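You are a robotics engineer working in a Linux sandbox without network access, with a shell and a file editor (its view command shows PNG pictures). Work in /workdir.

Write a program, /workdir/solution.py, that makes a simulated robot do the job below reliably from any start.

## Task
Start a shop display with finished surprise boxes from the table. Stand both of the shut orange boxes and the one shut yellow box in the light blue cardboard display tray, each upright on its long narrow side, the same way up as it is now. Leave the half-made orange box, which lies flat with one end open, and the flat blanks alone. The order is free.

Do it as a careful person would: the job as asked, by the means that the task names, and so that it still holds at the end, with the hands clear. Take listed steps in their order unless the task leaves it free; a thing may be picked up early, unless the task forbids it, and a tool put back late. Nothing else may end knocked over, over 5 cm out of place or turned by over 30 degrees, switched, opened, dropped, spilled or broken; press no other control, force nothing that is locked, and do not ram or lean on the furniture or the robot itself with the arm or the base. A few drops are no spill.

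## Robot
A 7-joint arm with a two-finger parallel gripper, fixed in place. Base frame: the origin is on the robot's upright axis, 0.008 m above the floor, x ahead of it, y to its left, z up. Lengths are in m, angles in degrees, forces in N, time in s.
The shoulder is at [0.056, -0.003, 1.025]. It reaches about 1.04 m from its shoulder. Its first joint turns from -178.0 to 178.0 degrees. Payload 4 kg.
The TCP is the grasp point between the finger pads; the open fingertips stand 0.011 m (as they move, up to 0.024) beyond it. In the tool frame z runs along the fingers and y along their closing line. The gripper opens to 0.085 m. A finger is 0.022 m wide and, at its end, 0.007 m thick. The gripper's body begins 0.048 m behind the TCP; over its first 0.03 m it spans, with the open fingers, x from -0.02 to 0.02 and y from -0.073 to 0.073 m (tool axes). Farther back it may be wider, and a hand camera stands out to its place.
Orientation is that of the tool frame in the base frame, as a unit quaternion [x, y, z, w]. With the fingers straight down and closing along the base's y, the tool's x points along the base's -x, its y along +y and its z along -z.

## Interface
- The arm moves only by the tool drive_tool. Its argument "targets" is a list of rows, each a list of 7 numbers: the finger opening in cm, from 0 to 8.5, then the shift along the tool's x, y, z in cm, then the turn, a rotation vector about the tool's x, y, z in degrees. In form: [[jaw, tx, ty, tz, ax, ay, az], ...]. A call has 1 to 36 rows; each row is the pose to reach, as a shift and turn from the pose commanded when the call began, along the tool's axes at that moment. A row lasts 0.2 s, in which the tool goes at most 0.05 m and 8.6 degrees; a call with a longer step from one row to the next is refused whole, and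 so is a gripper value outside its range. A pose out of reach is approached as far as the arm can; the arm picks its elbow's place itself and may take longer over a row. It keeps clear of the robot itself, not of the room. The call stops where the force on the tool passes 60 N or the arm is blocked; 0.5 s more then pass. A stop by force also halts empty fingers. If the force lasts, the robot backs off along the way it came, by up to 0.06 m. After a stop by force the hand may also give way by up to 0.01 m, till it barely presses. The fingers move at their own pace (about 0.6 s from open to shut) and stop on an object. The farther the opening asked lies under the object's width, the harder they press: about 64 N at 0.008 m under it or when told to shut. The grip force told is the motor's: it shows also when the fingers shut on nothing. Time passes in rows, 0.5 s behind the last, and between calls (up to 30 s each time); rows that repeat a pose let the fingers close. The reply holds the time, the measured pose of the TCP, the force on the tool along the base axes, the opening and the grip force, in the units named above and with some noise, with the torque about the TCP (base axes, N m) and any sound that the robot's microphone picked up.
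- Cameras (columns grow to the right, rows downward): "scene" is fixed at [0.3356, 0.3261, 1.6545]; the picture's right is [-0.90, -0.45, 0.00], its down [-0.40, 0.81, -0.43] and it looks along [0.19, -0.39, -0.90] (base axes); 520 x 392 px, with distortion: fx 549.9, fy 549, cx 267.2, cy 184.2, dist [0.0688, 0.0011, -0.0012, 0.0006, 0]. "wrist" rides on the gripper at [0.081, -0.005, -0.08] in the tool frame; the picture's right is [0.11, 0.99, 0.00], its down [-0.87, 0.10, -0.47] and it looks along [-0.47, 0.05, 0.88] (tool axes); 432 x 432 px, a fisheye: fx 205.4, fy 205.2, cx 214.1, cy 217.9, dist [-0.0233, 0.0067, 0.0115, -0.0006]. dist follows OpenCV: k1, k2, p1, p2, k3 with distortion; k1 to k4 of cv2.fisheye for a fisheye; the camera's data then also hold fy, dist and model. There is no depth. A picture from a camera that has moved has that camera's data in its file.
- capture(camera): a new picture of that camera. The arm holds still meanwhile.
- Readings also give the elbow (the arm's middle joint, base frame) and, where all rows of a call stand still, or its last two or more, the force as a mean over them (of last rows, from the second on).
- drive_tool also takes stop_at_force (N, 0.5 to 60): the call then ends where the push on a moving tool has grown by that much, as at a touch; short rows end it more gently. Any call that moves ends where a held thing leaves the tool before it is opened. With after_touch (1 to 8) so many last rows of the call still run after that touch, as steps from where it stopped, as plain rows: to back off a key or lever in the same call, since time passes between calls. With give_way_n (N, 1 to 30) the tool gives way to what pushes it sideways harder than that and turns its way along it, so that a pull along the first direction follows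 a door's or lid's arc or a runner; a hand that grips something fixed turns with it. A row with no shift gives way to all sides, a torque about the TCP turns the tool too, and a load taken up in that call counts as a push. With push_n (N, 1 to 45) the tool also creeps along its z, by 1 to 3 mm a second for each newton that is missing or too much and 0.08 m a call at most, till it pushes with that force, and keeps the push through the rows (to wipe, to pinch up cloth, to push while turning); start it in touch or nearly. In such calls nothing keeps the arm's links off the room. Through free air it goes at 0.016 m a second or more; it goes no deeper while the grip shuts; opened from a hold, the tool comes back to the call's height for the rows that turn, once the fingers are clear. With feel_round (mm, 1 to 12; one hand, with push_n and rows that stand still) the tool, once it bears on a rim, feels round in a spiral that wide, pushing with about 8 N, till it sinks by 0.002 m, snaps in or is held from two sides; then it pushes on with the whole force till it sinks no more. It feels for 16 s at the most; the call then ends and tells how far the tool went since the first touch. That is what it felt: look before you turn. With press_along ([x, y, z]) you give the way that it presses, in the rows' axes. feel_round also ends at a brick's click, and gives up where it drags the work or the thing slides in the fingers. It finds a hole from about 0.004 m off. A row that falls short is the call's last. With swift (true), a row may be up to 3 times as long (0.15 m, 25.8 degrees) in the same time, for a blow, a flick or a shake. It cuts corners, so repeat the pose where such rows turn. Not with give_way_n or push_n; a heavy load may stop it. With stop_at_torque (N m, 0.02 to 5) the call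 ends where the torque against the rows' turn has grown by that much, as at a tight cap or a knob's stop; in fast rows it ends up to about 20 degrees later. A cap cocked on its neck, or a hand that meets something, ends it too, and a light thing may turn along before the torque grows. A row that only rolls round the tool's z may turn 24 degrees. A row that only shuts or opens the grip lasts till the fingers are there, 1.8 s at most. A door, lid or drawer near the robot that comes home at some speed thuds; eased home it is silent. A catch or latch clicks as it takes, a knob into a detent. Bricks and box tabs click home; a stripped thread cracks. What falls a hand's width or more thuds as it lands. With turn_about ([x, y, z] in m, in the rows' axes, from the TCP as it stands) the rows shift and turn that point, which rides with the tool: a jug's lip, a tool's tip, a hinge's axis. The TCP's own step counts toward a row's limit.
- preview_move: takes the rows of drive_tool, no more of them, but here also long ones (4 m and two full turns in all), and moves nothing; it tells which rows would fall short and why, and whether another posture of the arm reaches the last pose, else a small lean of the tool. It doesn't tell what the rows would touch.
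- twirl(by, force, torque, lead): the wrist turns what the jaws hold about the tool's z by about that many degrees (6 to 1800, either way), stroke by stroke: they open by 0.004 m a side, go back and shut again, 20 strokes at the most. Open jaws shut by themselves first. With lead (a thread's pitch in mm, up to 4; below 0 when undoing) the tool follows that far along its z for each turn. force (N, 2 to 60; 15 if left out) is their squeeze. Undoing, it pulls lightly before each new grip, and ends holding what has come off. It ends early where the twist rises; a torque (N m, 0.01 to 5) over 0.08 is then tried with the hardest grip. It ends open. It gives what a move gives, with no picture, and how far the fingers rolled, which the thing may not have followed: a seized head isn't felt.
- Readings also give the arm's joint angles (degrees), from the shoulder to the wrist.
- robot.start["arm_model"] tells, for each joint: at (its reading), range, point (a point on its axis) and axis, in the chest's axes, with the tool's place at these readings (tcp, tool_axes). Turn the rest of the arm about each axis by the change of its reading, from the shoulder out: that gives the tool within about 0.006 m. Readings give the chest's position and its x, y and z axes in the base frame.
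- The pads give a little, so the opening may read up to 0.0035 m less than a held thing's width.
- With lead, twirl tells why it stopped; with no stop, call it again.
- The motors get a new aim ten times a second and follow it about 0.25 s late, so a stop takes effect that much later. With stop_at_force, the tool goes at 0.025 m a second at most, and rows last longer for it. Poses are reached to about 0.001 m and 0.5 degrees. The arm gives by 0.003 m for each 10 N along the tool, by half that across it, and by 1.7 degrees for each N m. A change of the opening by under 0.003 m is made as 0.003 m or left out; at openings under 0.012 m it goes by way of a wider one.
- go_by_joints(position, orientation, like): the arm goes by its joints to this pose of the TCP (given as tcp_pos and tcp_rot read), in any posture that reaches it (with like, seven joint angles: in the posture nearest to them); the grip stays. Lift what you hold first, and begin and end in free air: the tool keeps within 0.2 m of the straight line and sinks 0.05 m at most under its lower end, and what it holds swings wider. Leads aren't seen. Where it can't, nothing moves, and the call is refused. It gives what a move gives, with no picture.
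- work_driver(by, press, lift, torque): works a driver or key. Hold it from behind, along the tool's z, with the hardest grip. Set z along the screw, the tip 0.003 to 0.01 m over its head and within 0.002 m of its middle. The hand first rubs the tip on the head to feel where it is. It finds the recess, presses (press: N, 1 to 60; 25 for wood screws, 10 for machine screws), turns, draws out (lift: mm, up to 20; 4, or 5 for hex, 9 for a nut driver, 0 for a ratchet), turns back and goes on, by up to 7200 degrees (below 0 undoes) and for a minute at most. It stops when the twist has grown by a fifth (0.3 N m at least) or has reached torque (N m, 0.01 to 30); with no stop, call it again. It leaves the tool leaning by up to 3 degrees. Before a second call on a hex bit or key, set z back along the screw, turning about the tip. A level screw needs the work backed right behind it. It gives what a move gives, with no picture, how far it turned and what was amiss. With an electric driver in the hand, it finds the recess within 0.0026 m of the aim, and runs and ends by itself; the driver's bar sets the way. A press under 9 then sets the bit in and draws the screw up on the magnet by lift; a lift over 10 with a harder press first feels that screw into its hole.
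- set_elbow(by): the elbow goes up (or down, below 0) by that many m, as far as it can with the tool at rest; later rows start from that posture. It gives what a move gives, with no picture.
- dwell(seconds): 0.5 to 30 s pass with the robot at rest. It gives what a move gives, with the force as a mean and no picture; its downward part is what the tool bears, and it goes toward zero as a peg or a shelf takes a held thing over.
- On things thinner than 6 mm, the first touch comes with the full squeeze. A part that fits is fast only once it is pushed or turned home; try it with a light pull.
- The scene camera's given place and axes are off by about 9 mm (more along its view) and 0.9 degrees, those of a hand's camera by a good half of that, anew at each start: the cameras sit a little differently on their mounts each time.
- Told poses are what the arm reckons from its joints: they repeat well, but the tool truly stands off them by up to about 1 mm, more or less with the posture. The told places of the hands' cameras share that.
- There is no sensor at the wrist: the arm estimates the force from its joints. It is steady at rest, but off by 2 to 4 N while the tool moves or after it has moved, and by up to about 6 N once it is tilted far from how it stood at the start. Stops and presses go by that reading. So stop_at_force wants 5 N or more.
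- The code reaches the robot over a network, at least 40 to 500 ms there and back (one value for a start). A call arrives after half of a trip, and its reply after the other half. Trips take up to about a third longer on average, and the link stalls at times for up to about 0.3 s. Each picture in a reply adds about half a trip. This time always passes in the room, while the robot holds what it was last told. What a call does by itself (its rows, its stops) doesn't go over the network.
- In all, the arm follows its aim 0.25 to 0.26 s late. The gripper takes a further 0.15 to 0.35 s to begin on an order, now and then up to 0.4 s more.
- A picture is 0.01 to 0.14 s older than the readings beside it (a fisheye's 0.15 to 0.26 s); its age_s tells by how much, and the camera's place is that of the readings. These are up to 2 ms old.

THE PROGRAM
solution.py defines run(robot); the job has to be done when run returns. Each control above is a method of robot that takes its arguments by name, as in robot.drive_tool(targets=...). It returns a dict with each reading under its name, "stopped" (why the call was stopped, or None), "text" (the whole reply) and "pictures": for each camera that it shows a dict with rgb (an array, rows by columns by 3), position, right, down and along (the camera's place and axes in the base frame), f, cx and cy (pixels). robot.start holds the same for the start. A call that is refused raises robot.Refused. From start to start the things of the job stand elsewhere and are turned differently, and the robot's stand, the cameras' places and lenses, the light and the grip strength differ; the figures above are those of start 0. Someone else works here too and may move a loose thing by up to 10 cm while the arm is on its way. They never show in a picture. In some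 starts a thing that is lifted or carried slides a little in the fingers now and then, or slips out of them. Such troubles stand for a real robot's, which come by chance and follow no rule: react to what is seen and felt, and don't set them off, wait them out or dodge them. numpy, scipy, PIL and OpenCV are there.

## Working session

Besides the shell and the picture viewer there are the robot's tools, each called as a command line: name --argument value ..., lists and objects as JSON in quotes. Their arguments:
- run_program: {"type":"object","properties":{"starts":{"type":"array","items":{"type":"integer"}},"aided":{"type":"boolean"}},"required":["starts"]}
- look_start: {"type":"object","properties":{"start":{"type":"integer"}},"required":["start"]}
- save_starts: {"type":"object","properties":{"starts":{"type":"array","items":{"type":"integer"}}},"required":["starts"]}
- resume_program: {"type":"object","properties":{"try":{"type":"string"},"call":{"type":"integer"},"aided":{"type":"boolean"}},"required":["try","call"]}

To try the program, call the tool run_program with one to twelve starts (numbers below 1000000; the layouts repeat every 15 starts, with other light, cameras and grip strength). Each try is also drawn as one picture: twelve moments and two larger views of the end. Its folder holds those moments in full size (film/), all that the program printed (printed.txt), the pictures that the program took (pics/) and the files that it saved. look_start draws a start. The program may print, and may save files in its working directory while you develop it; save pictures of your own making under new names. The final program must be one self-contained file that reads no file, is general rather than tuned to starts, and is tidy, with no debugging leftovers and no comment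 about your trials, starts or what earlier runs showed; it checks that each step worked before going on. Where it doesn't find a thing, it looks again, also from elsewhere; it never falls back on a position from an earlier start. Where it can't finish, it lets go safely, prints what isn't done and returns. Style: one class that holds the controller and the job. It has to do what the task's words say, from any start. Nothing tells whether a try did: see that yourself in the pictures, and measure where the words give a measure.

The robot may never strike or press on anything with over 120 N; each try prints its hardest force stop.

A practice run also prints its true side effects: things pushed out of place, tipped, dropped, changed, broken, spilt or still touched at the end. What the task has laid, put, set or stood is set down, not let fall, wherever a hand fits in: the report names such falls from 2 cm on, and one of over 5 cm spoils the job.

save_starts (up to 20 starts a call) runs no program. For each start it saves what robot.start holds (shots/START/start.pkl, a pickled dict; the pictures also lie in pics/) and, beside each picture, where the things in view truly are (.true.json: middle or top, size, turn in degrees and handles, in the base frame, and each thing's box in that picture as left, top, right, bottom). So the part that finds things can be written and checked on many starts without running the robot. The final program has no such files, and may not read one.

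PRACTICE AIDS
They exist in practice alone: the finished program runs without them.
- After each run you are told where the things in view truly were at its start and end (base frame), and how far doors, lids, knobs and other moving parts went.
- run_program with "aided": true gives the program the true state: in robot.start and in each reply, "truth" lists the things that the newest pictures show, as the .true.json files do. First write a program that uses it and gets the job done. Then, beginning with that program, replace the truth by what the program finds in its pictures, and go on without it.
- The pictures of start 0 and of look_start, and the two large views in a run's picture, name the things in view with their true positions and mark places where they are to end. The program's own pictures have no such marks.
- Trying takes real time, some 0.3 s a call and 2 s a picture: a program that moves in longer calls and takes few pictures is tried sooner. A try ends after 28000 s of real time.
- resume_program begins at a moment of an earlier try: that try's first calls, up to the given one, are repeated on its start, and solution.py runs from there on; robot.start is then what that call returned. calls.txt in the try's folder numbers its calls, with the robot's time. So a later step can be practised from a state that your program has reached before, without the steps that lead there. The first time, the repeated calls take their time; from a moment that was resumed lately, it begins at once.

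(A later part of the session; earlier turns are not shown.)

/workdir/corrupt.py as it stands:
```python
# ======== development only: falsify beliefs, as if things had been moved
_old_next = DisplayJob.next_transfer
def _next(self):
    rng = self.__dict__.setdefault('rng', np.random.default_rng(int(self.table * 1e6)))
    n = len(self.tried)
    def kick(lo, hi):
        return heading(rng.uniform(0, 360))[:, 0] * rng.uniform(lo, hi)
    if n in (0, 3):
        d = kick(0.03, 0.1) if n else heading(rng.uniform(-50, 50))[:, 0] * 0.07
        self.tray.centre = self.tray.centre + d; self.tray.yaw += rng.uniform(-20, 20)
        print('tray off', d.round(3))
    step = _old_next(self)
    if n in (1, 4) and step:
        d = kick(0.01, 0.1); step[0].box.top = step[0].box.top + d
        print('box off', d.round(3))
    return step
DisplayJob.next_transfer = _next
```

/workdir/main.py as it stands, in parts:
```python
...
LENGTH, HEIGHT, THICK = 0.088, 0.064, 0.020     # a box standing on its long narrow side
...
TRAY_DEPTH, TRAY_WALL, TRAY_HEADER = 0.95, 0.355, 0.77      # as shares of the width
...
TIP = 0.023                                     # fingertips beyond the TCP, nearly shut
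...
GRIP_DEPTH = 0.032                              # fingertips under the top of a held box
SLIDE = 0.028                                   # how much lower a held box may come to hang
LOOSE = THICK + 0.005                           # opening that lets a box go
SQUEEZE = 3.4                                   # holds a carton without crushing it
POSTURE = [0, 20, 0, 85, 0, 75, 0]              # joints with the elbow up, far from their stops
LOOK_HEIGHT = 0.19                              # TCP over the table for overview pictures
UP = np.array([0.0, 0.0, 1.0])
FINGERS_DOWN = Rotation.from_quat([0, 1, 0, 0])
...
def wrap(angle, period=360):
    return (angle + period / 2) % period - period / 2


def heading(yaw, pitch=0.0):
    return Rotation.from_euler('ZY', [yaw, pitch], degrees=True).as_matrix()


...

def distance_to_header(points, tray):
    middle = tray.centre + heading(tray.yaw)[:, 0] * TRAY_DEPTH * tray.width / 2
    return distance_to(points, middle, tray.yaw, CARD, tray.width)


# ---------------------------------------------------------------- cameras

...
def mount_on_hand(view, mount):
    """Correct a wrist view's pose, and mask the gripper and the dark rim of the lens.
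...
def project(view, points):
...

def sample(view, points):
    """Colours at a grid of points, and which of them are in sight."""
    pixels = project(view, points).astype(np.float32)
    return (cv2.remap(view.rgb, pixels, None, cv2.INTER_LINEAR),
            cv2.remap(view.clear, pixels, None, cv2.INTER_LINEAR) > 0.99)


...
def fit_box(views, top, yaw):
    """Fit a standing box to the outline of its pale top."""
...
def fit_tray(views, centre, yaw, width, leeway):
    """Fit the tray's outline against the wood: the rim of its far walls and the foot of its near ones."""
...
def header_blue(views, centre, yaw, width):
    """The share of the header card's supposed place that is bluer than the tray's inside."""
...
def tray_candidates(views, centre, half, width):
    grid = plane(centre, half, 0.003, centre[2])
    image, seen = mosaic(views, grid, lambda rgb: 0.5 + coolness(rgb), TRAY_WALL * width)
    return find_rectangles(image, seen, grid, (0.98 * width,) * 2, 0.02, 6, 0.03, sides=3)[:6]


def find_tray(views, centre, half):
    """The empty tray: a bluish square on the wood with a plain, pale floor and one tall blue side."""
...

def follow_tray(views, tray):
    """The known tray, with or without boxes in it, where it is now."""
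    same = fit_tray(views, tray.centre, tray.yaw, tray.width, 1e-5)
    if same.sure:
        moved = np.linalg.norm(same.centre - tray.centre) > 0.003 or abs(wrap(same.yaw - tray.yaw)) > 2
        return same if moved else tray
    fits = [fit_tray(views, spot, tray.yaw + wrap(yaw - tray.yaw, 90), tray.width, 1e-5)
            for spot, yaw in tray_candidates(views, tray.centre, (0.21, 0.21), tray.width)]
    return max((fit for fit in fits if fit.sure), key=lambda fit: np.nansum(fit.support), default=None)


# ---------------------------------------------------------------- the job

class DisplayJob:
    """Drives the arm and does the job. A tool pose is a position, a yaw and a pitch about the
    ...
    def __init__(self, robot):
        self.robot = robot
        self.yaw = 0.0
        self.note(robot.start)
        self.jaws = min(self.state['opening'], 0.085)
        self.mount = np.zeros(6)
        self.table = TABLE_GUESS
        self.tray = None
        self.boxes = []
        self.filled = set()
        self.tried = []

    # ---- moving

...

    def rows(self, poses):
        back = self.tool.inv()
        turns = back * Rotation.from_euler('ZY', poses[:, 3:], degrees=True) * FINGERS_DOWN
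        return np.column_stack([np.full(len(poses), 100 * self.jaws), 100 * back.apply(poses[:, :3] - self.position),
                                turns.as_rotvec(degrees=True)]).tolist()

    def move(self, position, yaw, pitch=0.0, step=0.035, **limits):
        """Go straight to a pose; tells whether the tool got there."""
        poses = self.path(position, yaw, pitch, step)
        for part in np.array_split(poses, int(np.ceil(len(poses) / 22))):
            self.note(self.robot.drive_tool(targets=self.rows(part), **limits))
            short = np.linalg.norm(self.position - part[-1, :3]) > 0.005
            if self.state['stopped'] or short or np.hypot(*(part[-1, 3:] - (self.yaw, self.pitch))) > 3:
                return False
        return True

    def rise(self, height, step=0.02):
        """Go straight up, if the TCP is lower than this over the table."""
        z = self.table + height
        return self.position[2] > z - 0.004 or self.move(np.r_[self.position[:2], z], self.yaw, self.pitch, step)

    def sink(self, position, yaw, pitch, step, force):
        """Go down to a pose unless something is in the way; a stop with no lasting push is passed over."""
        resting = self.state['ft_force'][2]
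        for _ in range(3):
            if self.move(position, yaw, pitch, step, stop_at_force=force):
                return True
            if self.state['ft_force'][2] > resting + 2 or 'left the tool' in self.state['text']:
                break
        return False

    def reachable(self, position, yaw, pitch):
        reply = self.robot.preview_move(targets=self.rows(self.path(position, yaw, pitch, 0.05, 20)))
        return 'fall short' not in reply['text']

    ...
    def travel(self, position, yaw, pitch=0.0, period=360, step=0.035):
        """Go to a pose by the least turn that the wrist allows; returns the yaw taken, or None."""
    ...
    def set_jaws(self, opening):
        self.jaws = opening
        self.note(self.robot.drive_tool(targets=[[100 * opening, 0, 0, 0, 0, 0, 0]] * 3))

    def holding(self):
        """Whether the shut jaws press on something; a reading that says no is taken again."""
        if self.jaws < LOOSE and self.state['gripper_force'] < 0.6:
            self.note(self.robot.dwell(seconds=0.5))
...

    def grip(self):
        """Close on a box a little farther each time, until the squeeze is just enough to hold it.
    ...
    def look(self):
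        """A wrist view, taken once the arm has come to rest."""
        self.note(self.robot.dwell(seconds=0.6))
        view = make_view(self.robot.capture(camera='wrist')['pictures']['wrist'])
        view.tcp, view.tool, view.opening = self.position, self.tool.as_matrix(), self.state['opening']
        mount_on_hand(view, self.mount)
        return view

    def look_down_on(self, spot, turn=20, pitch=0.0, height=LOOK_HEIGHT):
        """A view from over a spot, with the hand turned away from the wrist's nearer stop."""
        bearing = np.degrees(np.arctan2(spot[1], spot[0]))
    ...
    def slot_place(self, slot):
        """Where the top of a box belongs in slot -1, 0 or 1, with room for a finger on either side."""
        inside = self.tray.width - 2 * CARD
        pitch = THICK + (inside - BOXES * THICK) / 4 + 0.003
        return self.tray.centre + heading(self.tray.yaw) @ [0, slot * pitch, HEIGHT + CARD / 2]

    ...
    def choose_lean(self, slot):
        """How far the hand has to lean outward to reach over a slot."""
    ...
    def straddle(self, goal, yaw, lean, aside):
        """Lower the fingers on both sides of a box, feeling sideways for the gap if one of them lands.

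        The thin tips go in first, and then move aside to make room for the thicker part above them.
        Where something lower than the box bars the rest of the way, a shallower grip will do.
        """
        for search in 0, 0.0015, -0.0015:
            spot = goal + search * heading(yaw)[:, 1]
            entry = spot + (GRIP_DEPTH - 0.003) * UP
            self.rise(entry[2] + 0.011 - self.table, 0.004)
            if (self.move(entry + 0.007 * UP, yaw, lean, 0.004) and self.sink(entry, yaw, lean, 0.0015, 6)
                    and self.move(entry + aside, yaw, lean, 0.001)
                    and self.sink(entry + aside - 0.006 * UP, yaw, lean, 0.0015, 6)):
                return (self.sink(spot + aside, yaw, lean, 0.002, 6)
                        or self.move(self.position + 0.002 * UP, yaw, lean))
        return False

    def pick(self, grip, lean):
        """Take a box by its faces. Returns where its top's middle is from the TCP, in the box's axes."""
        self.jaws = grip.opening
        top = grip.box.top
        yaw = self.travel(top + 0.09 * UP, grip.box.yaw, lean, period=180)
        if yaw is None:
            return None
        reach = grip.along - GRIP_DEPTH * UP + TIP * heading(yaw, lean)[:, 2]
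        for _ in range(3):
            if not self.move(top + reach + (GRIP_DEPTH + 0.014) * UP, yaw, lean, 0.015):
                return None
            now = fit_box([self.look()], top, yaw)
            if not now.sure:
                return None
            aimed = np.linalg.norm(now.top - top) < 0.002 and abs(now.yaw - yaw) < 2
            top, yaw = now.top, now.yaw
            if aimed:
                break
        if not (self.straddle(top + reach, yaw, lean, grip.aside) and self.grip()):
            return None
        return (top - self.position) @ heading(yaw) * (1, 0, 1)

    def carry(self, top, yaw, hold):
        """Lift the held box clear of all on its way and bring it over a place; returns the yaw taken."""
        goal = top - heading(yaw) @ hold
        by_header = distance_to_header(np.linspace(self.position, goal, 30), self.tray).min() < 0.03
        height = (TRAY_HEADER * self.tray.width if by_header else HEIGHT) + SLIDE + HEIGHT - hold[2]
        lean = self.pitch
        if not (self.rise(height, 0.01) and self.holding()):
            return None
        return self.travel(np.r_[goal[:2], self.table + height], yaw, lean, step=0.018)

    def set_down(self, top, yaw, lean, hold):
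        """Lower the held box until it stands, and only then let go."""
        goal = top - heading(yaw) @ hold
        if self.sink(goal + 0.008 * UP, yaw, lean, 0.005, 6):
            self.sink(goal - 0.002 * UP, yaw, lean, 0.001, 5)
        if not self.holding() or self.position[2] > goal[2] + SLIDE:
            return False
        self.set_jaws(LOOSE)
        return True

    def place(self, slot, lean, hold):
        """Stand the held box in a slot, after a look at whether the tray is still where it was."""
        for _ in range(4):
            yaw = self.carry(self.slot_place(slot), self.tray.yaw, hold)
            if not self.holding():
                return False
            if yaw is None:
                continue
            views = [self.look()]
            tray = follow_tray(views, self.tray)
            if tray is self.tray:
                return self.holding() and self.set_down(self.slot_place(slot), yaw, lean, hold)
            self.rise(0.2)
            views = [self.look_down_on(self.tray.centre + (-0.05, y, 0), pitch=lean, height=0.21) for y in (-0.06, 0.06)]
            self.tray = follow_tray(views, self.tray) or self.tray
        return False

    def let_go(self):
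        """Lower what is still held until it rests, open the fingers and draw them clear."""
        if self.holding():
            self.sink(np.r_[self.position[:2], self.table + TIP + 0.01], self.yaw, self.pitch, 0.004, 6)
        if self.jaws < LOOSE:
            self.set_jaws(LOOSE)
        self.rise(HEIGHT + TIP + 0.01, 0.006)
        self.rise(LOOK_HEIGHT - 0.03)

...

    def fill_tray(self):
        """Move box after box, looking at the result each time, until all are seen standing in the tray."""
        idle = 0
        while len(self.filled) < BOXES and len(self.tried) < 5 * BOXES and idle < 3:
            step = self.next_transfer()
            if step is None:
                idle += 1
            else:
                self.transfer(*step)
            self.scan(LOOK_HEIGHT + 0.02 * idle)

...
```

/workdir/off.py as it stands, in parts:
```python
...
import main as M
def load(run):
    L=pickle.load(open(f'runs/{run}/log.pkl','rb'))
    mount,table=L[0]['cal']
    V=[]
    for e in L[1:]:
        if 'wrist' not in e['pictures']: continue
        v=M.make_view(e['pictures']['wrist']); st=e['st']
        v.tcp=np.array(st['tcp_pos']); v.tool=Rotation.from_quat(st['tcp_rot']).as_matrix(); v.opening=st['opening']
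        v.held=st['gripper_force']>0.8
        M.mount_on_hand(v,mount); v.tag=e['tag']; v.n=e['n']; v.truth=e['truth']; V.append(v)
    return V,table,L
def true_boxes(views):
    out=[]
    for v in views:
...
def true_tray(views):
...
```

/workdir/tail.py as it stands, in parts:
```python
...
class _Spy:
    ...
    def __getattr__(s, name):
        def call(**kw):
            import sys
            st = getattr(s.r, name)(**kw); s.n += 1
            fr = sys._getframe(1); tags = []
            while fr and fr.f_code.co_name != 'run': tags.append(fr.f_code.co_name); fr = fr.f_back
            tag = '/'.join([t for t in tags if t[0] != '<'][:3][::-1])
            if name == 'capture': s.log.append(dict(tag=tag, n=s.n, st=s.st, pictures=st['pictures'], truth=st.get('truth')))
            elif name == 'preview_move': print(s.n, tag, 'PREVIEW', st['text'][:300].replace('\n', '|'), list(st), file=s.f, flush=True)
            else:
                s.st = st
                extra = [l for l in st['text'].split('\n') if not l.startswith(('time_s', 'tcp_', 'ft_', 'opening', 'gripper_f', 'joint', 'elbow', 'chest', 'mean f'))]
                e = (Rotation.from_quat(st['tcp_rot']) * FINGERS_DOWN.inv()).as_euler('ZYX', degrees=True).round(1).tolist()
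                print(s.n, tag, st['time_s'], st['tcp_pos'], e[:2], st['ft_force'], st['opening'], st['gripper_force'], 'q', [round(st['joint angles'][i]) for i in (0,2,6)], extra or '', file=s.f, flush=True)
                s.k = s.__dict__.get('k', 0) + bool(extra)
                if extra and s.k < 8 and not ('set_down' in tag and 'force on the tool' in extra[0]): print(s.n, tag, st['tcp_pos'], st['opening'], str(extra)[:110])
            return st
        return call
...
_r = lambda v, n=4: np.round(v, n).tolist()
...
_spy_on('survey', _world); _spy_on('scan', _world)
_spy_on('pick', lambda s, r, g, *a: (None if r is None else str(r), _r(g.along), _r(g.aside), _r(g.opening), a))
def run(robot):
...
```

```bash
cd /workdir && python3 - <<'EOF'
s=open('main.py').read()
def rep(a,b):
    global s
    assert s.count(a)==1,(s.count(a),a)
    s=s.replace(a,b)
def between(a,b,new):
    global s
    i=s.index(a); j=s.index(b,i)
    s=s[:i]+new+s[j:]
between("def distance_to_header","# ---------------------------------------------------------------- cameras","")
between("def follow_tray","# ---------------------------------------------------------------- the job",'''def follow_tray(views, tray):
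    """The known tray, with or without boxes in it, where it is now."""
    same = fit_tray(views, tray.centre, tray.yaw, tray.width, 1e-5)
    if same.sure:
        return same
    fits = []
    for spot, yaw in tray_candidates(views, tray.centre, (0.21, 0.21), tray.width):
        yaw = max(yaw + np.arange(0, 360, 90),
                  key=lambda a: header_blue(views, spot, a, tray.width) - abs(wrap(a - tray.yaw)) / 120)
        fits.append(fit_tray(views, spot, yaw, tray.width, 1e-5))
    return max((fit for fit in fits if fit.sure), key=lambda fit: np.nansum(fit.support), default=None)


''')
between("    def carry(self","    def let_go(self",'''    def carry(self, top, yaw, hold):
        """Bring the held box nearly over a place, higher than the header; returns the yaw taken, or None."""
        goal = top - heading(yaw) @ hold
        height = TRAY_HEADER * self.tray.width + 0.018 + HEIGHT - hold[2]
        lean = self.pitch
        if not (self.rise(height, 0.012) and self.holding()):
            return None
        return self.travel(np.r_[0.96 * goal[:2], self.table + height], yaw, lean, step=0.018)

    def set_down(self, top, yaw, lean, hold):
        """Lower the held box until it stands, and only then let go."""
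        goal = top - heading(yaw) @ hold
        if not (self.move(goal + (HEIGHT + SLIDE) * UP, yaw, lean, 0.01) and self.holding()):
            return False
        if self.sink(goal + 0.008 * UP, yaw, lean, 0.005, 6):
            self.sink(goal - 0.002 * UP, yaw, lean, 0.001, 5)
        if not self.holding() or self.position[2] > goal[2] + SLIDE:
            return False
        self.set_jaws(LOOSE)
        return True

    def place(self, slot, lean, hold):
        """Stand the held box in a slot, after a look at whether the tray is still where it was."""
        for _ in range(4):
            yaw = self.carry(self.slot_place(slot), self.tray.yaw, hold)
            if not self.holding():
                return False
            if yaw is None:
                continue
            tray = fit_tray([self.look()], self.tray.centre, self.tray.yaw, self.tray.width, 1e-5)
            turn = wrap(tray.yaw - yaw)
            if tray.sure and np.linalg.norm(tray.centre - self.tray.centre) < 0.008 and abs(turn) < 5:
                self.tray = tray
                return self.set_down(self.slot_place(slot), yaw + turn, lean, hold)
            views = [self.look_down_on(self.tray.centre + (-0.07, y, 0), pitch=lean, height=0.22)
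                     for y in (-0.06, 0.06)]
            self.tray = follow_tray(views, self.tray) or self.tray
        return False

''')
rep("/ 4 + 0.003","/ 4 + 0.001")
rep("LOOSE = THICK + 0.005 ","LOOSE = THICK + 0.004 ")
open('main.py','w').write(s)
t=open('tail.py').read()
t=t.replace("""                s.st = st
""","""                s.st = st
                meas = (np.array(st['tcp_pos']), Rotation.from_quat(st['tcp_rot']))
                if name == 'drive_tool':
                    row = np.array(kw['targets'][-1]); s.cmd = (s.cmd[0] + s.cmd[1].apply(row[1:4] / 100), s.cmd[1] * Rotation.from_rotvec(row[4:], degrees=True))
                if name == 'go_by_joints' or 'now the measured' in st['text']: s.cmd = meas
                dev = 'dev %s %s' % (np.round(1e3 * (meas[0] - s.cmd[0]), 1).tolist(), (meas[1] * s.cmd[1].inv()).as_rotvec(degrees=True).round(1).tolist())
""").replace("for i in (0,2,6)], extra or ''","for i in (0,2,6)], dev, extra or ''")
open('tail.py','w').write(t)
EOF
cat main.py tail.py corrupt.py > solution.py && python3 -c "import solution"
```

```text
(no output)
```

run_program --starts '[37]' --aided true

```text
start 37: the program ran to its end; ended at 893 s after 845 calls; force stops 0; side effects: none; picture: runs/031_start37/film.png
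truly, at the start (base frame, m): surprise box middle [0.574, 0.143, 0.784], turned 70.0 degrees; display tray top [0.664, 0.022, 0.753], turned -88.0 degrees; surprise box middle [0.567, 0.199, 0.784], turned -91.0 degrees; surprise box middle [0.525, -0.014, 0.784], turned 2.0 degrees; yellow surprise box lid middle [0.523, 0.031, 0.784], turned to 0.0 degrees (shut 0.0, open 100.0); half-made box barcode panel middle [0.558, -0.139, 0.764], turned to 90.0 degrees (shut 1.0, open 179.0); half-made box front panel middle [0.587, -0.152, 0.775], turned to 90.0 degrees (shut 1.0, open 179.0); half-made box top lid tab middle [0.602, -0.116, 0.773], turned to 90.0 degrees (shut 0.0, open 90.0); half-made box bottom flap middle [0.565, -0.2, 0.776], turned to 90.0 degrees (shut 0.0, open 100.0); half-made box bottom flap tab middle [0.559, -0.213, 0.777], turned to 0.0 degrees (shut 0.0, open 90.0); half-made box top lid middle [0.605, -0.111, 0.764], turned to -0.0 degrees (shut 0.0, open 100.0); leftmost orange flat box blank front panel middle [0.646, -0.138, 0.754], turned to 3.0 degrees (shut 1.0, open 179.0); leftmost orange surprise box lid middle [0.531, 0.158, 0.784], turned to -0.0 degrees (shut 0.0, open 100.0); rightmost orange flat box blank bottom flap middle [0.596, -0.238, 0.756], turned to 90.0 degrees (shut 0.0, open 100.0); rightmost orange flat box blank bottom flap tab middle [0.585, -0.247, 0.756], turned to 0.0 degrees (shut 0.0, open 90.0); display tray middle [0.664, 0.022, 0.804], turned -88.0 degrees
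truly, at the end (base frame, m): surprise box middle [0.661, 0.029, 0.785], turned -89.0 degrees; display tray top [0.663, 0.029, 0.753], turned -89.0 degrees; surprise box middle [0.568, 0.2, 0.784], turned -91.0 degrees; surprise box middle [0.525, -0.014, 0.784], turned 2.0 degrees; half-made box top lid tab middle [0.602, -0.116, 0.773], turned to 90.0 degrees (shut 0.0, open 90.0); yellow surprise box lid middle [0.523, 0.031, 0.784], turned to 0.0 degrees (shut 0.0, open 100.0); half-made box top lid middle [0.605, -0.111, 0.764], turned to -0.0 degrees (shut 0.0, open 100.0); display tray middle [0.663, 0.029, 0.804], turned -89.0 degrees; half-made box front panel middle [0.587, -0.152, 0.775], turned to 90.0 degrees (shut 1.0, open 179.0); half-made box barcode panel middle [0.558, -0.139, 0.764], turned to 90.0 degrees (shut 1.0, open 179.0); leftmost orange flat box blank front panel middle [0.646, -0.138, 0.754], turned to 3.0 degrees (shut 1.0, open 179.0); leftmost orange flat box blank top left dust flap middle [0.688, -0.102, 0.753], turned to -0.0 degrees (shut -30.0, open 110.0); rightmost orange flat box blank top left dust flap middle [0.663, -0.156, 0.756], turned to -0.0 degrees (shut -30.0, open 110.0); half-made box bottom flap middle [0.565, -0.2, 0.776], turned to 90.0 degrees (shut 0.0, open 100.0); half-made box bottom flap tab middle [0.559, -0.213, 0.777], turned to 0.0 degrees (shut 0.0, open 90.0); leftmost orange flat box blank top lid middle [0.702, -0.14, 0.752], turned to 90.0 degrees (shut 0.0, open 100.0)
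truly, parts that move: yellow surprise box lid turns from 0 (shut) to 100 (open) degrees: 0 at the start, 0 to 0 on the way, 0 at the end; half-made box barcode panel turns from 1 (shut) to 179 (open) degrees: 90 at the start, 90 to 90 on the way, 90 at the end; half-made box front panel turns from 1 (shut) to 179 (open) degrees: 90 at the start, 90 to 90 on the way, 90 at the end; half-made box top lid tab turns from 0 (shut) to 90 (open) degrees: 90 at the start, 90 to 90 on the way, 90 at the end; half-made box bottom flap turns from 0 (shut) to 100 (open) degrees: 90 at the start, 90 to 90 on the way, 90 at the end; half-made box bottom flap tab turns from 0 (shut) to 90 (open) degrees: 0 at the start, 0 to 0 on the way, 0 at the end; half-made box top lid turns from 0 (shut) to 100 (open) degrees: -0 at the start, -0 to -0 on the way, -0 at the end; leftmost orange flat box blank front panel turns from 1 (shut) to 179 (open) degrees: 3 at the start, 3 to 3 on the way, 3 at the end
tray off [0.063 0.031 0.   ]
101 let_go/sink/move [0.6619, 0.0661, 0.8487] 0.0198 ["stopped in row 16: the force on the tool changed by as much as was asked; the commanded pose now lies on the
102 let_go/sink/move [0.6612, 0.0678, 0.8154] 0.0198 ["stopped in row 12: the force on the tool changed by as much as was asked; the commanded pose now lies on the
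103 let_go/sink/move [0.6615, 0.0662, 0.8115] 0.0198 ["stopped in row 4: the force on the tool changed by as much as was asked; the commanded pose now lies on the 
box off [-0.039  0.04   0.   ]
154 straddle/sink/move [0.6586, 0.0693, 0.8205] 0.0336 ["stopped in row 10: the force on the tool changed by as much as was asked; the commanded pose now lies on the
tray off [ 0.023 -0.075  0.   ]
198 straddle/sink/move [0.6624, -0.0104, 0.8153] 0.0339 ["stopped in row 12: the force on the tool changed by as much as was asked; the commanded pose now lies on the
box off [ 0.05  -0.051  0.   ]
Not done: 2 of the 3 boxes could not be stood in the tray.
```

```bash
cd /workdir && r=$(ls -d runs/*_start37 | tail -1); grep " dev " $r/trace.txt | grep -v "grip/set_jaws" | sed -E 's/ [0-9.]+ \[.* dev / /' | awk 'NR<36 || NR>110' | cut -c1-90 | head -60
```

```text
1 new/survey/unwind [0.0, 0.0, 0.0] [0.0, 0.0, 0.0] 
3 survey/look_down_on/move [-0.9, 0.9, 0.3] [0.2, -0.1, 0.1] 
4 survey/look_down_on/look [-0.8, 0.4, 0.4] [0.2, -0.1, 0.1] 
7 survey/look_down_on/move [-0.2, -0.3, 0.4] [0.5, 0.0, 0.1] 
8 survey/look_down_on/look [-0.0, 0.1, 0.3] [0.3, 0.2, 0.2] 
11 survey/look_down_on/move [0.0, 0.0, 0.6] [0.2, -0.1, -0.1] 
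12 survey/look_down_on/look [-0.3, -0.1, 0.3] [0.2, -0.3, -0.0] 
15 survey/look_down_on/move [-0.2, -0.9, 0.6] [0.3, -0.1, 0.2] 
16 survey/look_down_on/look [-0.6, -0.5, 0.6] [0.3, -0.1, 0.2] 
19 survey/look_down_on/move [-0.8, 0.8, -0.1] [0.3, -0.1, 0.2] 
20 survey/look_down_on/look [-0.9, 1.0, 0.1] [0.3, -0.2, 0.2] 
23 survey/look_down_on/move [-0.1, 1.2, -0.6] [0.5, 0.0, 0.3] 
24 survey/look_down_on/look [-0.0, 0.7, -0.7] [0.4, 0.1, 0.3] 
27 pick/travel/move [-0.8, 0.9, 0.4] [-0.1, -0.0, 0.4] 
28 new/pick/move [-1.2, 1.4, -0.6] [0.0, -0.2, 0.4] 
29 new/pick/look [-1.0, 1.4, -0.1] [-0.0, -0.3, 0.4] 
31 pick/straddle/move [-0.9, 0.9, -0.4] [0.2, 0.1, 0.5] 
32 straddle/sink/move [-0.3, 0.9, -0.3] [0.4, -0.2, 0.0] 
33 pick/straddle/move [-0.6, 0.9, -0.4] [0.4, -0.5, 0.1] 
34 straddle/sink/move [-0.8, 1.3, 0.2] [0.0, -0.2, 0.1] 
35 straddle/sink/move [-0.4, 1.7, -0.3] [0.1, 0.2, 0.1] 
47 carry/rise/move [-0.5, 1.1, 0.6] [0.3, -0.1, 0.1] 
49 carry/travel/move [-0.1, 0.7, 0.0] [0.3, -0.0, 0.2] 
50 carry/travel/move [0.8, 1.0, 0.8] [0.3, -0.2, 0.1] 
51 transfer/place/look [-0.2, 1.0, -0.0] [0.3, -0.1, 0.1] 
54 place/look_down_on/move [-0.0, 1.7, -0.3] [0.7, -0.2, 0.3] 
55 place/look_down_on/look [-0.1, 1.5, -0.2] [0.4, -0.3, 0.4] 
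58 place/look_down_on/move [-0.1, 1.3, 1.5] [0.1, -0.2, 0.2] 
59 place/look_down_on/look [-0.4, 1.6, 0.3] [0.2, -0.1, 0.2] 
62 carry/travel/move [0.2, 1.1, -0.2] [0.3, -0.3, -0.1] 
63 transfer/place/look [0.3, 1.3, -0.5] [0.3, -0.2, -0.1] 
66 place/look_down_on/move [-0.2, 1.0, -0.9] [0.6, -0.1, 0.3] 
67 place/look_down_on/look [-0.2, 1.0, -0.8] [0.4, -0.2, 0.5] 
70 place/look_down_on/move [-0.4, 0.6, -1.0] [0.1, -0.2, 0.0] 
71 place/look_down_on/look [-0.7, 1.0, -0.5] [0.1, -0.2, 0.2] 
209 carry/rise/move [1.3, 1.3, 83.6] [0.5, -0.1, 0.4] 
211 carry/travel/move [1.7, 1.9, 83.1] [0.4, 0.1, 0.5] 
212 transfer/place/look [1.8, 1.6, 83.4] [0.2, 0.1, 0.4] 
215 place/look_down_on/move [2.1, 1.3, 82.5] [0.5, -0.1, 0.1] 
216 place/look_down_on/look [2.0, 1.5, 82.9] [0.4, -0.2, 0.2] 
219 place/look_down_on/move [0.7, 1.0, 83.4] [-0.1, -0.1, 0.1] 
220 place/look_down_on/look [0.6, 1.4, 83.8] [0.2, -0.1, 0.1] 
223 carry/travel/move [1.1, 0.7, 83.6] [0.1, -0.0, 0.3] 
224 transfer/place/look [1.0, 1.4, 83.7] [0.2, 0.1, 0.3] 
226 place/set_down/move [0.6, 1.4, 83.6] [0.2, 0.3, 0.2] 
227 set_down/sink/move [0.6, 1.9, 83.3] [0.1, -0.0, 0.5] 
228 set_down/sink/move [1.2, 1.8, 85.4] [0.5, -0.4, 0.4] 
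229 place/set_down/set_jaws [0.8, 2.1, 83.7] [0.5, 0.2, 0.4] 
230 let_go/rise/move [1.1, 1.8, 84.4] [0.4, 0.2, 0.4] 
231 let_go/rise/move [0.8, 1.2, 83.0] [0.3, 0.2, 0.4] 
233 scan/look_down_on/move [1.2, 0.8, 82.3] [0.4, 0.1, 0.1] 
234 scan/look_down_on/look [1.2, 1.1, 82.5] [0.2, -0.1, 0.3] 
237 scan/look_down_on/move [0.3, 1.4, 83.1] [0.2, 0.1, 0.4] 
238 scan/look_down_on/look [0.3, 0.9, 83.3] [0.3, 0.1, 0.4] 
241 scan/look_down_on/move [-0.1, 0.3, 83.8] [0.0, -0.1, 0.2] 
242 scan/look_down_on/look [-0.1, 0.6, 83.9] [0.3, -0.0, 0.2] 
245 scan/look_down_on/move [1.8, 0.9, 83.0] [0.5, -0.0, 0.6] 
246 scan/look_down_on/look [1.8, 1.0, 83.0] [0.6, -0.2, 0.6] 
249 pick/travel/move [1.7, 1.8, 83.0] [0.4, 0.1, 0.4] 
250 new/pick/move [1.2, 0.8, 83.2] [0.2, -0.1, 0.1] 
```

```bash
cd /workdir && grep -E "^(9[4-9]|10[0-4]) " runs/031_start37/trace.txt | cut -c1-230; grep -E "^(27|47) " runs/031_start37/trace.txt | cut -c1-130; python3 - <<'EOF'
from off import *
V,table,L=load('031_start37')
w=M.find_tray(V[:6],np.r_[true_tray(V[:6])['top'][:2],table],(0.25,0.35)).width
ims=[]
for v in V:
    if v.held and 'transfer' in v.tag and v.n<330:
        t=true_tray([v]); f=M.fit_tray([v],np.r_[t['top'][:2],table],t['yaw']+90,w,1e-5)
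        print(v.n,v.tcp.round(3),np.round(t['top'][:2],3),t['yaw']+90,f.centre[:2].round(3),f.support.round(1))
        if v.n in(63,224,330) or len(ims)==2: ims.append(v.rgb*(0.5+0.5*v.clear[...,None]))
cv2.imwrite('pics/held.png',cv2.resize(np.uint8(np.hstack(ims))[...,::-1],None,fx=1.2,fy=1.2))
EOF
```

```text
94 place/look_down_on/move 105.2 [0.6613, 0.0668, 0.9714] [-12.4, -0.0] [1.0, -0.3, 0.5] 0.0198 4.5 q [-10, -46, 143] dev [-0.2, 1.1, 0.3] [-0.1, -0.1, 0.0] 
95 place/look_down_on/look 106.3 [0.6612, 0.0665, 0.9711] [-12.4, -0.0] [1.0, -0.2, 0.4] 0.0198 4.9 q [-11, -46, 143] dev [-0.3, 0.8, 0.0] [0.1, -0.2, 0.0] 
97 carry/travel/reachable PREVIEW would fall short: row 10 (row 10: joint 6, 7 at its end (1 is at the shoulder); short by 0.002 m and 95.0 degrees; another posture of the arm reaches the last pose) ['stopped', 'text', 'would fall
98 carry/travel/reachable PREVIEW would fall short: row 10 (row 10: joint 6, 7 at its end (1 is at the shoulder); short by 0.002 m and 95.0 degrees; another posture of the arm reaches the last pose) ['stopped', 'text', 'would fall
99 carry/travel/reachable PREVIEW would fall short: row 10 (row 10: joint 6, 7 at its end (1 is at the shoulder); short by 0.002 m and 95.0 degrees; another posture of the arm reaches the last pose) ['stopped', 'text', 'would fall
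100 let_go/sink/move 110.4 [0.6613, 0.0666, 0.907] [-12.4, 0.2] [-0.8, 0.5, 1.9] 0.0198 4.7 q [-12, -46, 141] dev [-0.0, 1.0, -0.5] [0.4, -0.1, 0.0] 
101 let_go/sink/move 114.4 [0.6619, 0.0661, 0.8487] [-12.4, 0.1] [-0.5, -1.0, 1.1] 0.0198 5.1 q [-12, -44, 139] dev [0.7, 1.1, 4.2] [0.2, 0.1, 0.0] ["stopped in row 16: the force on the tool changed by as much as was asked; the co
102 let_go/sink/move 117.2 [0.6612, 0.0678, 0.8154] [-12.3, -0.0] [0.0, 0.9, 0.9] 0.0198 4.8 q [-12, -43, 137] dev [0.6, 2.6, 35.3] [0.1, 0.1, 0.1] ["stopped in row 12: the force on the tool changed by as much as was asked; the co
103 let_go/sink/move 118.6 [0.6615, 0.0662, 0.8115] [-12.3, -0.2] [-1.0, 1.1, 0.6] 0.0198 4.8 q [-12, -43, 137] dev [0.8, 2.4, 62.4] [-0.0, -0.0, 0.3] ["stopped in row 4: the force on the tool changed by as much as was asked; the 
104 transfer/let_go/set_jaws 120.5 [0.6608, 0.0665, 0.8116] [-12.3, -0.3] [-1.1, 1.1, 1.2] 0.0243 0.2 q [-13, -43, 137] dev [0.1, 2.7, 62.5] [0.2, -0.2, 0.3] 
27 pick/travel/move 39.5 [0.5738, 0.1431, 0.9047] [160.4, 0.3] [0.7, -0.3, 1.0] 0.0336 0.1 q [12, -6, -39] dev [-0.8, 0.9, 0.4] [-
47 carry/rise/move 67.2 [0.5742, 0.143, 0.9282] [160.3, -0.1] [0.0, 0.1, 0.0] 0.0198 4.4 q [11, -7, -38] dev [-0.5, 1.1, 0.6] [0.3
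52 [0.691 0.013 0.928] [0.664 0.022] 2.0 [0.664 0.021] [0.6 1.  1.  1. ]
64 [ 0.641 -0.016  0.927] [0.664 0.022] 2.0 [0.663 0.022] [nan 1.  0.4 1. ]
76 [ 0.637 -0.016  0.928] [0.664 0.022] 2.0 [0.663 0.022] [nan 1.  0.1 1. ]
88 [ 0.638 -0.016  0.927] [0.664 0.022] 2.0 [0.663 0.022] [nan 1.  0.2 1. ]
165 [ 0.636 -0.01   0.941] [0.663 0.028] 1.0 [0.661 0.028] [nan 1.  0.6 1. ]
213 [ 0.658 -0.045  0.937] [0.663 0.029] 1.0 [0.661 0.029] [nan 1.  0.3 1. ]
225 [0.636 0.027 0.936] [0.663 0.029] 1.0 [0.661 0.028] [nan  1.  1.  1.]
313 [ 0.634 -0.01   0.928] [0.663 0.029] 1.0 [0.662 0.029] [nan 1.  0.1 1. ]
325 [ 0.635 -0.009  0.928] [0.663 0.029] 1.0 [0.661 0.029] [nan 1.  0.1 1. ]Traceback (most recent call last):
  File "<stdin>", line 10, in <module>
    return _nx.concatenate(arrs, 1, dtype=dtype, casting=casting)
           ~~~~~~~~~~~~~~~^^^^^^^^^^^^^^^^^^^^^^^^^^^^^^^^^^^^^^^
ValueError: need at least one array to concatenate
```

View /workdir/pics/held.png

```text
The path /workdir/pics/held.png does not exist. Please provide a valid path.
```

```bash
cd /workdir && grep -h -m1 "changed by as much" runs/031_start37/trace.txt | sed 's/.*\["//' ; python3 - <<'EOF'
import glob,re
n=0
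for r in sorted(glob.glob('runs/016*')+glob.glob('runs/018*')+glob.glob('runs/02[67]*')+glob.glob('runs/031*')):
    L=[l for l in open(r+'/trace.txt') if ' q [' in l]
    def f(l):
        m=re.findall(r'\[([^\]]*)\]',l); return 'z%.1f F%s'%(1e3*float(m[0].split(',')[2]),m[2].split(',')[2].strip())
    for i,l in enumerate(L):
        n+='sink/move' in l
        if 'changed by as much' in l: print(r[5:],l.split()[0],l.split()[1][:9],f(L[i-1]),'->',f(l),re.search(r'row \d+',l)[0],'->',L[i+1].split()[1][-14:],f(L[i+1]),re.search(r'q \[.*?\]',l)[0])
print(n)
EOF
```

```text
stopped in row 16: the force on the tool changed by as much as was asked; the commanded pose now lies on the row's line, as far along as the tool got"]
016_start27 139 straddle/ z824.3 F0.5 -> z823.3 F1.3 row 3 -> ddle/sink/move z823.1 F1.5 q [35, 65, -173]
016_start27 140 straddle/ z823.3 F1.3 -> z823.1 F1.5 row 3 -> ddle/sink/move z823.0 F1.0 q [35, 64, -173]
016_start27 141 straddle/ z823.1 F1.5 -> z823.0 F1.0 row 3 -> ddle/rise/move z836.5 F-1.0 q [35, 64, -173]
016_start27 145 straddle/ z823.7 F-1.6 -> z823.2 F0.3 row 3 -> ddle/sink/move z823.2 F0.3 q [35, 64, -174]
016_start27 146 straddle/ z823.2 F0.3 -> z823.2 F0.3 row 4 -> ddle/sink/move z823.1 F1.4 q [35, 64, -174]
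016_start27 147 straddle/ z823.2 F0.3 -> z823.1 F1.4 row 4 -> ddle/rise/move z836.3 F-1.9 q [35, 63, -174]
016_start28 96 set_down/ z815.5 F-1.0 -> z806.7 F0.0 row 11 -> down/sink/move z806.5 F2.4 q [13, 36, -172]
016_start30 137 set_down/ z814.3 F-1.8 -> z805.9 F0.6 row 11 -> _down/set_jaws z805.8 F0.6 q [31, 53, -159]
018_start37 51 set_down/ z814.5 F1.2 -> z807.2 F2.3 row 10 -> down/sink/move z807.1 F4.6 q [12, 31, -158]
026_start39 152 set_down/ z825.8 F1.1 -> z817.7 F3.3 row 10 -> _down/set_jaws z817.7 F2.7 q [-14, -36, 164]
027_start37 784 set_down/ z812.7 F1.1 -> z805.7 F2.7 row 10 -> down/sink/move z805.7 F6.3 q [4, -24, 115]
031_start37 101 let_go/si z907.0 F1.9 -> z848.7 F1.1 row 16 -> t_go/sink/move z815.4 F0.9 q [-12, -44, 139]
031_start37 102 let_go/si z848.7 F1.1 -> z815.4 F0.9 row 12 -> t_go/sink/move z811.5 F0.6 q [-12, -43, 137]
031_start37 103 let_go/si z815.4 F0.9 -> z811.5 F0.6 row 4 -> et_go/set_jaws z811.6 F1.2 q [-12, -43, 137]
031_start37 154 straddle/ z831.0 F1.6 -> z820.5 F4.1 row 10 -> /straddle/move z821.4 F1.3 q [-12, -42, 139]
031_start37 168 set_down/ z830.4 F2.1 -> z821.0 F2.7 row 12 -> down/sink/move z820.5 F4.3 q [-20, -43, 158]
031_start37 198 straddle/ z831.1 F1.0 -> z815.3 F3.5 row 12 -> /straddle/move z816.7 F2.1 q [-19, -42, 158]
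371
```

```bash
cd /workdir && python3 - <<'EOF'
s=open('main.py').read()
def rep(a,b):
    global s
    assert s.count(a)==1,(s.count(a),a)
    s=s.replace(a,b)
def between(a,b,new):
    global s
    i=s.index(a); j=s.index(b,i)
    s=s[:i]+new+s[j:]
between("    def rows(self","    def move(self",'''    def rows(self, poses):
        back = self.tool.inv()
        turns = (back * Rotation.from_euler('ZY', poses[:, 3:], degrees=True) * FINGERS_DOWN).as_rotvec(degrees=True)
        past_half_turn = turns[:, 2] * (poses[:, 3] - self.yaw) > 180
        turns[past_half_turn] *= 1 - 360 / np.linalg.norm(turns[past_half_turn], axis=1, keepdims=True)
        shifts = back.apply(poses[:, :3] - self.position)
        return np.column_stack([np.full(len(poses), 100 * self.jaws), 100 * shifts, turns]).tolist()

''')
between("    def sink(self","    def reachable(self",'''    def sink(self, position, yaw, pitch, step):
        """Go down to a pose unless something is in the way; as force readings are rough, a stop must repeat."""
        stop = np.inf
        for _ in range(4):
            if self.move(position, yaw, pitch, step, stop_at_force=TOUCH):
                return True
            if self.position[2] > stop - 0.001 or 'left the tool' in self.state['text']:
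                break
            stop = self.position[2]
        return False

''')
rep("POSTURE = [","TOUCH = 6.0                                     # ends a move down\nPOSTURE = [")
rep('''def sample(view, points):''','''def mask_box(view, top, yaw):
    """Mask what a held box hides."""
    corners = np.array(list(itertools.product((-0.5, 0, 0.5), (-0.5, 0.5), (0, -0.5, -1))))
    pixels = project(view, top + corners * (np.array([LENGTH, THICK, HEIGHT]) + 0.005) @ heading(yaw).T)
    cv2.fillConvexPoly(view.clear, cv2.convexHull(np.int32(pixels)), 0)


def sample(view, points):''')
rep("""        mount_on_hand(view, self.mount)
        return view
""","""        mount_on_hand(view, self.mount)
        if self.holding():
            mask_box(view, self.held_top(), self.yaw)
        return view
""")
rep("""        self.tried = []
""","""        self.tried = []
        self.hold = np.zeros(3)     # from the TCP to the middle of a held box's top, in the box's axes
""")
rep("yaw, lean, 0.0015, 6)\n","yaw, lean, 0.0015)\n")
rep("yaw, lean, 0.0015, 6)):","yaw, lean, 0.0015)):")
rep("""                return (self.sink(spot + aside, yaw, lean, 0.002, 6)
                        or self.move(self.position + 0.002 * UP, yaw, lean))
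""","""                return self.sink(spot + aside, yaw, lean, 0.002) or self.move(self.position + 0.002 * UP, yaw, lean)
""")
between("    def pick(self","    def fill_tray(self",'''    def pick(self, grip, lean):
        """Take a box by its faces, after a close look at whether it is still where it was."""
        self.jaws = grip.opening
        top = grip.box.top
        yaw = self.travel(top + 0.09 * UP, grip.box.yaw, lean, period=180)
        if yaw is None:
            return False
        reach = grip.along - GRIP_DEPTH * UP + TIP * heading(yaw, lean)[:, 2]
        for _ in range(3):
            if not self.move(top + reach + (GRIP_DEPTH + 0.014) * UP, yaw, lean, 0.015):
                return False
            now = fit_box([self.look()], top, yaw)
            if not now.sure:
                return False
            aimed = np.linalg.norm(now.top - top) < 0.002 and abs(now.yaw - yaw) < 2
            top, yaw = now.top, now.yaw
            if aimed:
                break
        if not self.straddle(top + reach, yaw, lean, grip.aside):
            return False
        self.hold = (top - self.position) @ heading(yaw) * (1, 0, 1)
        return self.grip()

    def held_top(self):
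        return self.position + heading(self.yaw) @ self.hold

    def carry(self, top, yaw, lean):
        """Bring the held box nearly over a place, higher than the header; returns the yaw taken, or None."""
        goal = top - heading(yaw) @ self.hold
        height = TRAY_HEADER * self.tray.width + 0.018 + HEIGHT - self.hold[2]
        if not (self.holding() and self.rise(height, 0.012) and self.holding()):
            return None
        return self.travel(np.r_[0.96 * goal[:2], self.table + height], yaw, lean, step=0.018)

    def set_down(self, top, yaw, lean):
        """Lower the held box until it stands, and only then let go."""
        goal = top - heading(yaw) @ self.hold
        if not (self.move(goal + (HEIGHT + SLIDE) * UP, yaw, lean, 0.01) and self.holding()):
            return False
        if self.sink(goal + 0.008 * UP, yaw, lean, 0.005):
            self.sink(goal - 0.002 * UP, yaw, lean, 0.001)
        if not self.holding() or self.position[2] > goal[2] + SLIDE:
            return False
        self.set_jaws(LOOSE)
        return True

    def place(self, slot, lean):
        """Stand the held box in a slot, after a look at whether the tray is still where it was."""
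        for _ in range(4):
            yaw = self.carry(self.slot_place(slot), self.tray.yaw, lean)
            if not self.holding():
                return False
            if yaw is None:
                continue
            tray = fit_tray([self.look()], self.tray.centre, self.tray.yaw, self.tray.width, 1e-5)
            turn = wrap(tray.yaw - yaw)
            if tray.sure and np.linalg.norm(tray.centre - self.tray.centre) < 0.008 and abs(turn) < 5:
                self.tray = tray
                return self.set_down(self.slot_place(slot), yaw + turn, lean)
            views = [self.look_down_on(self.tray.centre + (-0.07, y, 0), pitch=lean, height=0.22)
                     for y in (-0.06, 0.06)]
            self.tray = follow_tray(views, self.tray) or self.tray
        return False

    def let_go(self):
        """Lower what is still held until it rests, open the fingers and draw them clear."""
        if self.holding():
            self.sink(np.r_[self.position[:2], self.table + HEIGHT - self.hold[2]], self.yaw, self.pitch, 0.003)
        if self.jaws < LOOSE:
            self.set_jaws(LOOSE)
        self.rise(HEIGHT + TIP + 0.01, 0.004)
        self.rise(LOOK_HEIGHT - 0.03)

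    def transfer(self, grip, slot):
        """Move one box into a slot; if that fails, stand it back where it came from."""
        self.tried.append(grip.box.top)
        lean = self.choose_lean(slot)
        if self.pick(grip, lean):
            home, yaw = self.held_top(), self.yaw
            if self.place(slot, lean):
                self.filled.add(slot)
            for _ in range(3):
                if self.carry(home, yaw, lean) is not None:
                    self.set_down(home, self.yaw, lean)
        self.let_go()

''')
open('main.py','w').write(s)
t=open('tail.py').read()
t=t.replace("'now the measured' in st['text']","'commanded pose' in st['text']").replace("(None if r is None else str(r),","(r, _r(s.hold),").replace("str(extra)[:110]","str(extra)[:60]")
open('tail.py','w').write(t)
o=open('off.py').read()
o=o.replace("v.truth=e['truth']; V.append(v)","""v.truth=e['truth']; V.append(v)
        if v.held and v.truth:
            b=min((t for t in v.truth if t['name']=='surprise box'),key=lambda t:np.linalg.norm(t['centre']-v.tcp))
            M.mask_box(v,np.add(b['centre'],(0,0,0.032)),b['yaw']+90)""")
open('off.py','w').write(o)
EOF
python3 - <<'EOF'
from off import *
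V,table,L=load('031_start37')
w=M.find_tray(V[:6],np.r_[true_tray(V[:6])['top'][:2],table],(0.25,0.35)).width
ims=[]
for v in V:
    if v.held and 'transfer' in v.tag and v.n<330:
        t=true_tray([v]); f=M.fit_tray([v],np.r_[t['top'][:2],table],t['yaw']+90,w,1e-5)
        print(v.n,v.tcp.round(3),np.round(t['top'][:2],3),t['yaw']+90,f.centre[:2].round(4),round(f.yaw,1),f.support.round(1))
        if v.n in(76,225): ims.append(v.rgb*(0.5+0.5*v.clear[...,None]))
cv2.imwrite('pics/held.png',np.uint8(np.hstack(ims))[...,::-1])
EOF
```

```text
52 [0.691 0.013 0.928] [0.664 0.022] 2.0 [0.6637 0.0211] 2.1 [nan  1.  1.  1.]
64 [ 0.641 -0.016  0.927] [0.664 0.022] 2.0 [0.6628 0.0219] 2.0 [nan  1. nan  1.]
76 [ 0.637 -0.016  0.928] [0.664 0.022] 2.0 [0.6627 0.0218] 2.2 [nan  1. nan  1.]
88 [ 0.638 -0.016  0.927] [0.664 0.022] 2.0 [0.6628 0.0224] 2.1 [nan  1. nan  1.]
165 [ 0.636 -0.01   0.941] [0.663 0.028] 1.0 [0.6613 0.0283] 0.3 [nan  1. nan  1.]
213 [ 0.658 -0.045  0.937] [0.663 0.029] 1.0 [0.6611 0.0287] 0.8 [nan  1. nan  1.]
225 [0.636 0.027 0.936] [0.663 0.029] 1.0 [0.6607 0.0281] 1.1 [nan 0.9 1.  1. ]
313 [ 0.634 -0.01   0.928] [0.663 0.029] 1.0 [0.6616 0.029 ] 0.5 [nan  1. nan  1.]
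325 [ 0.635 -0.009  0.928] [0.663 0.029] 1.0 [0.6613 0.0286] 0.5 [nan  1. nan  1.]
```

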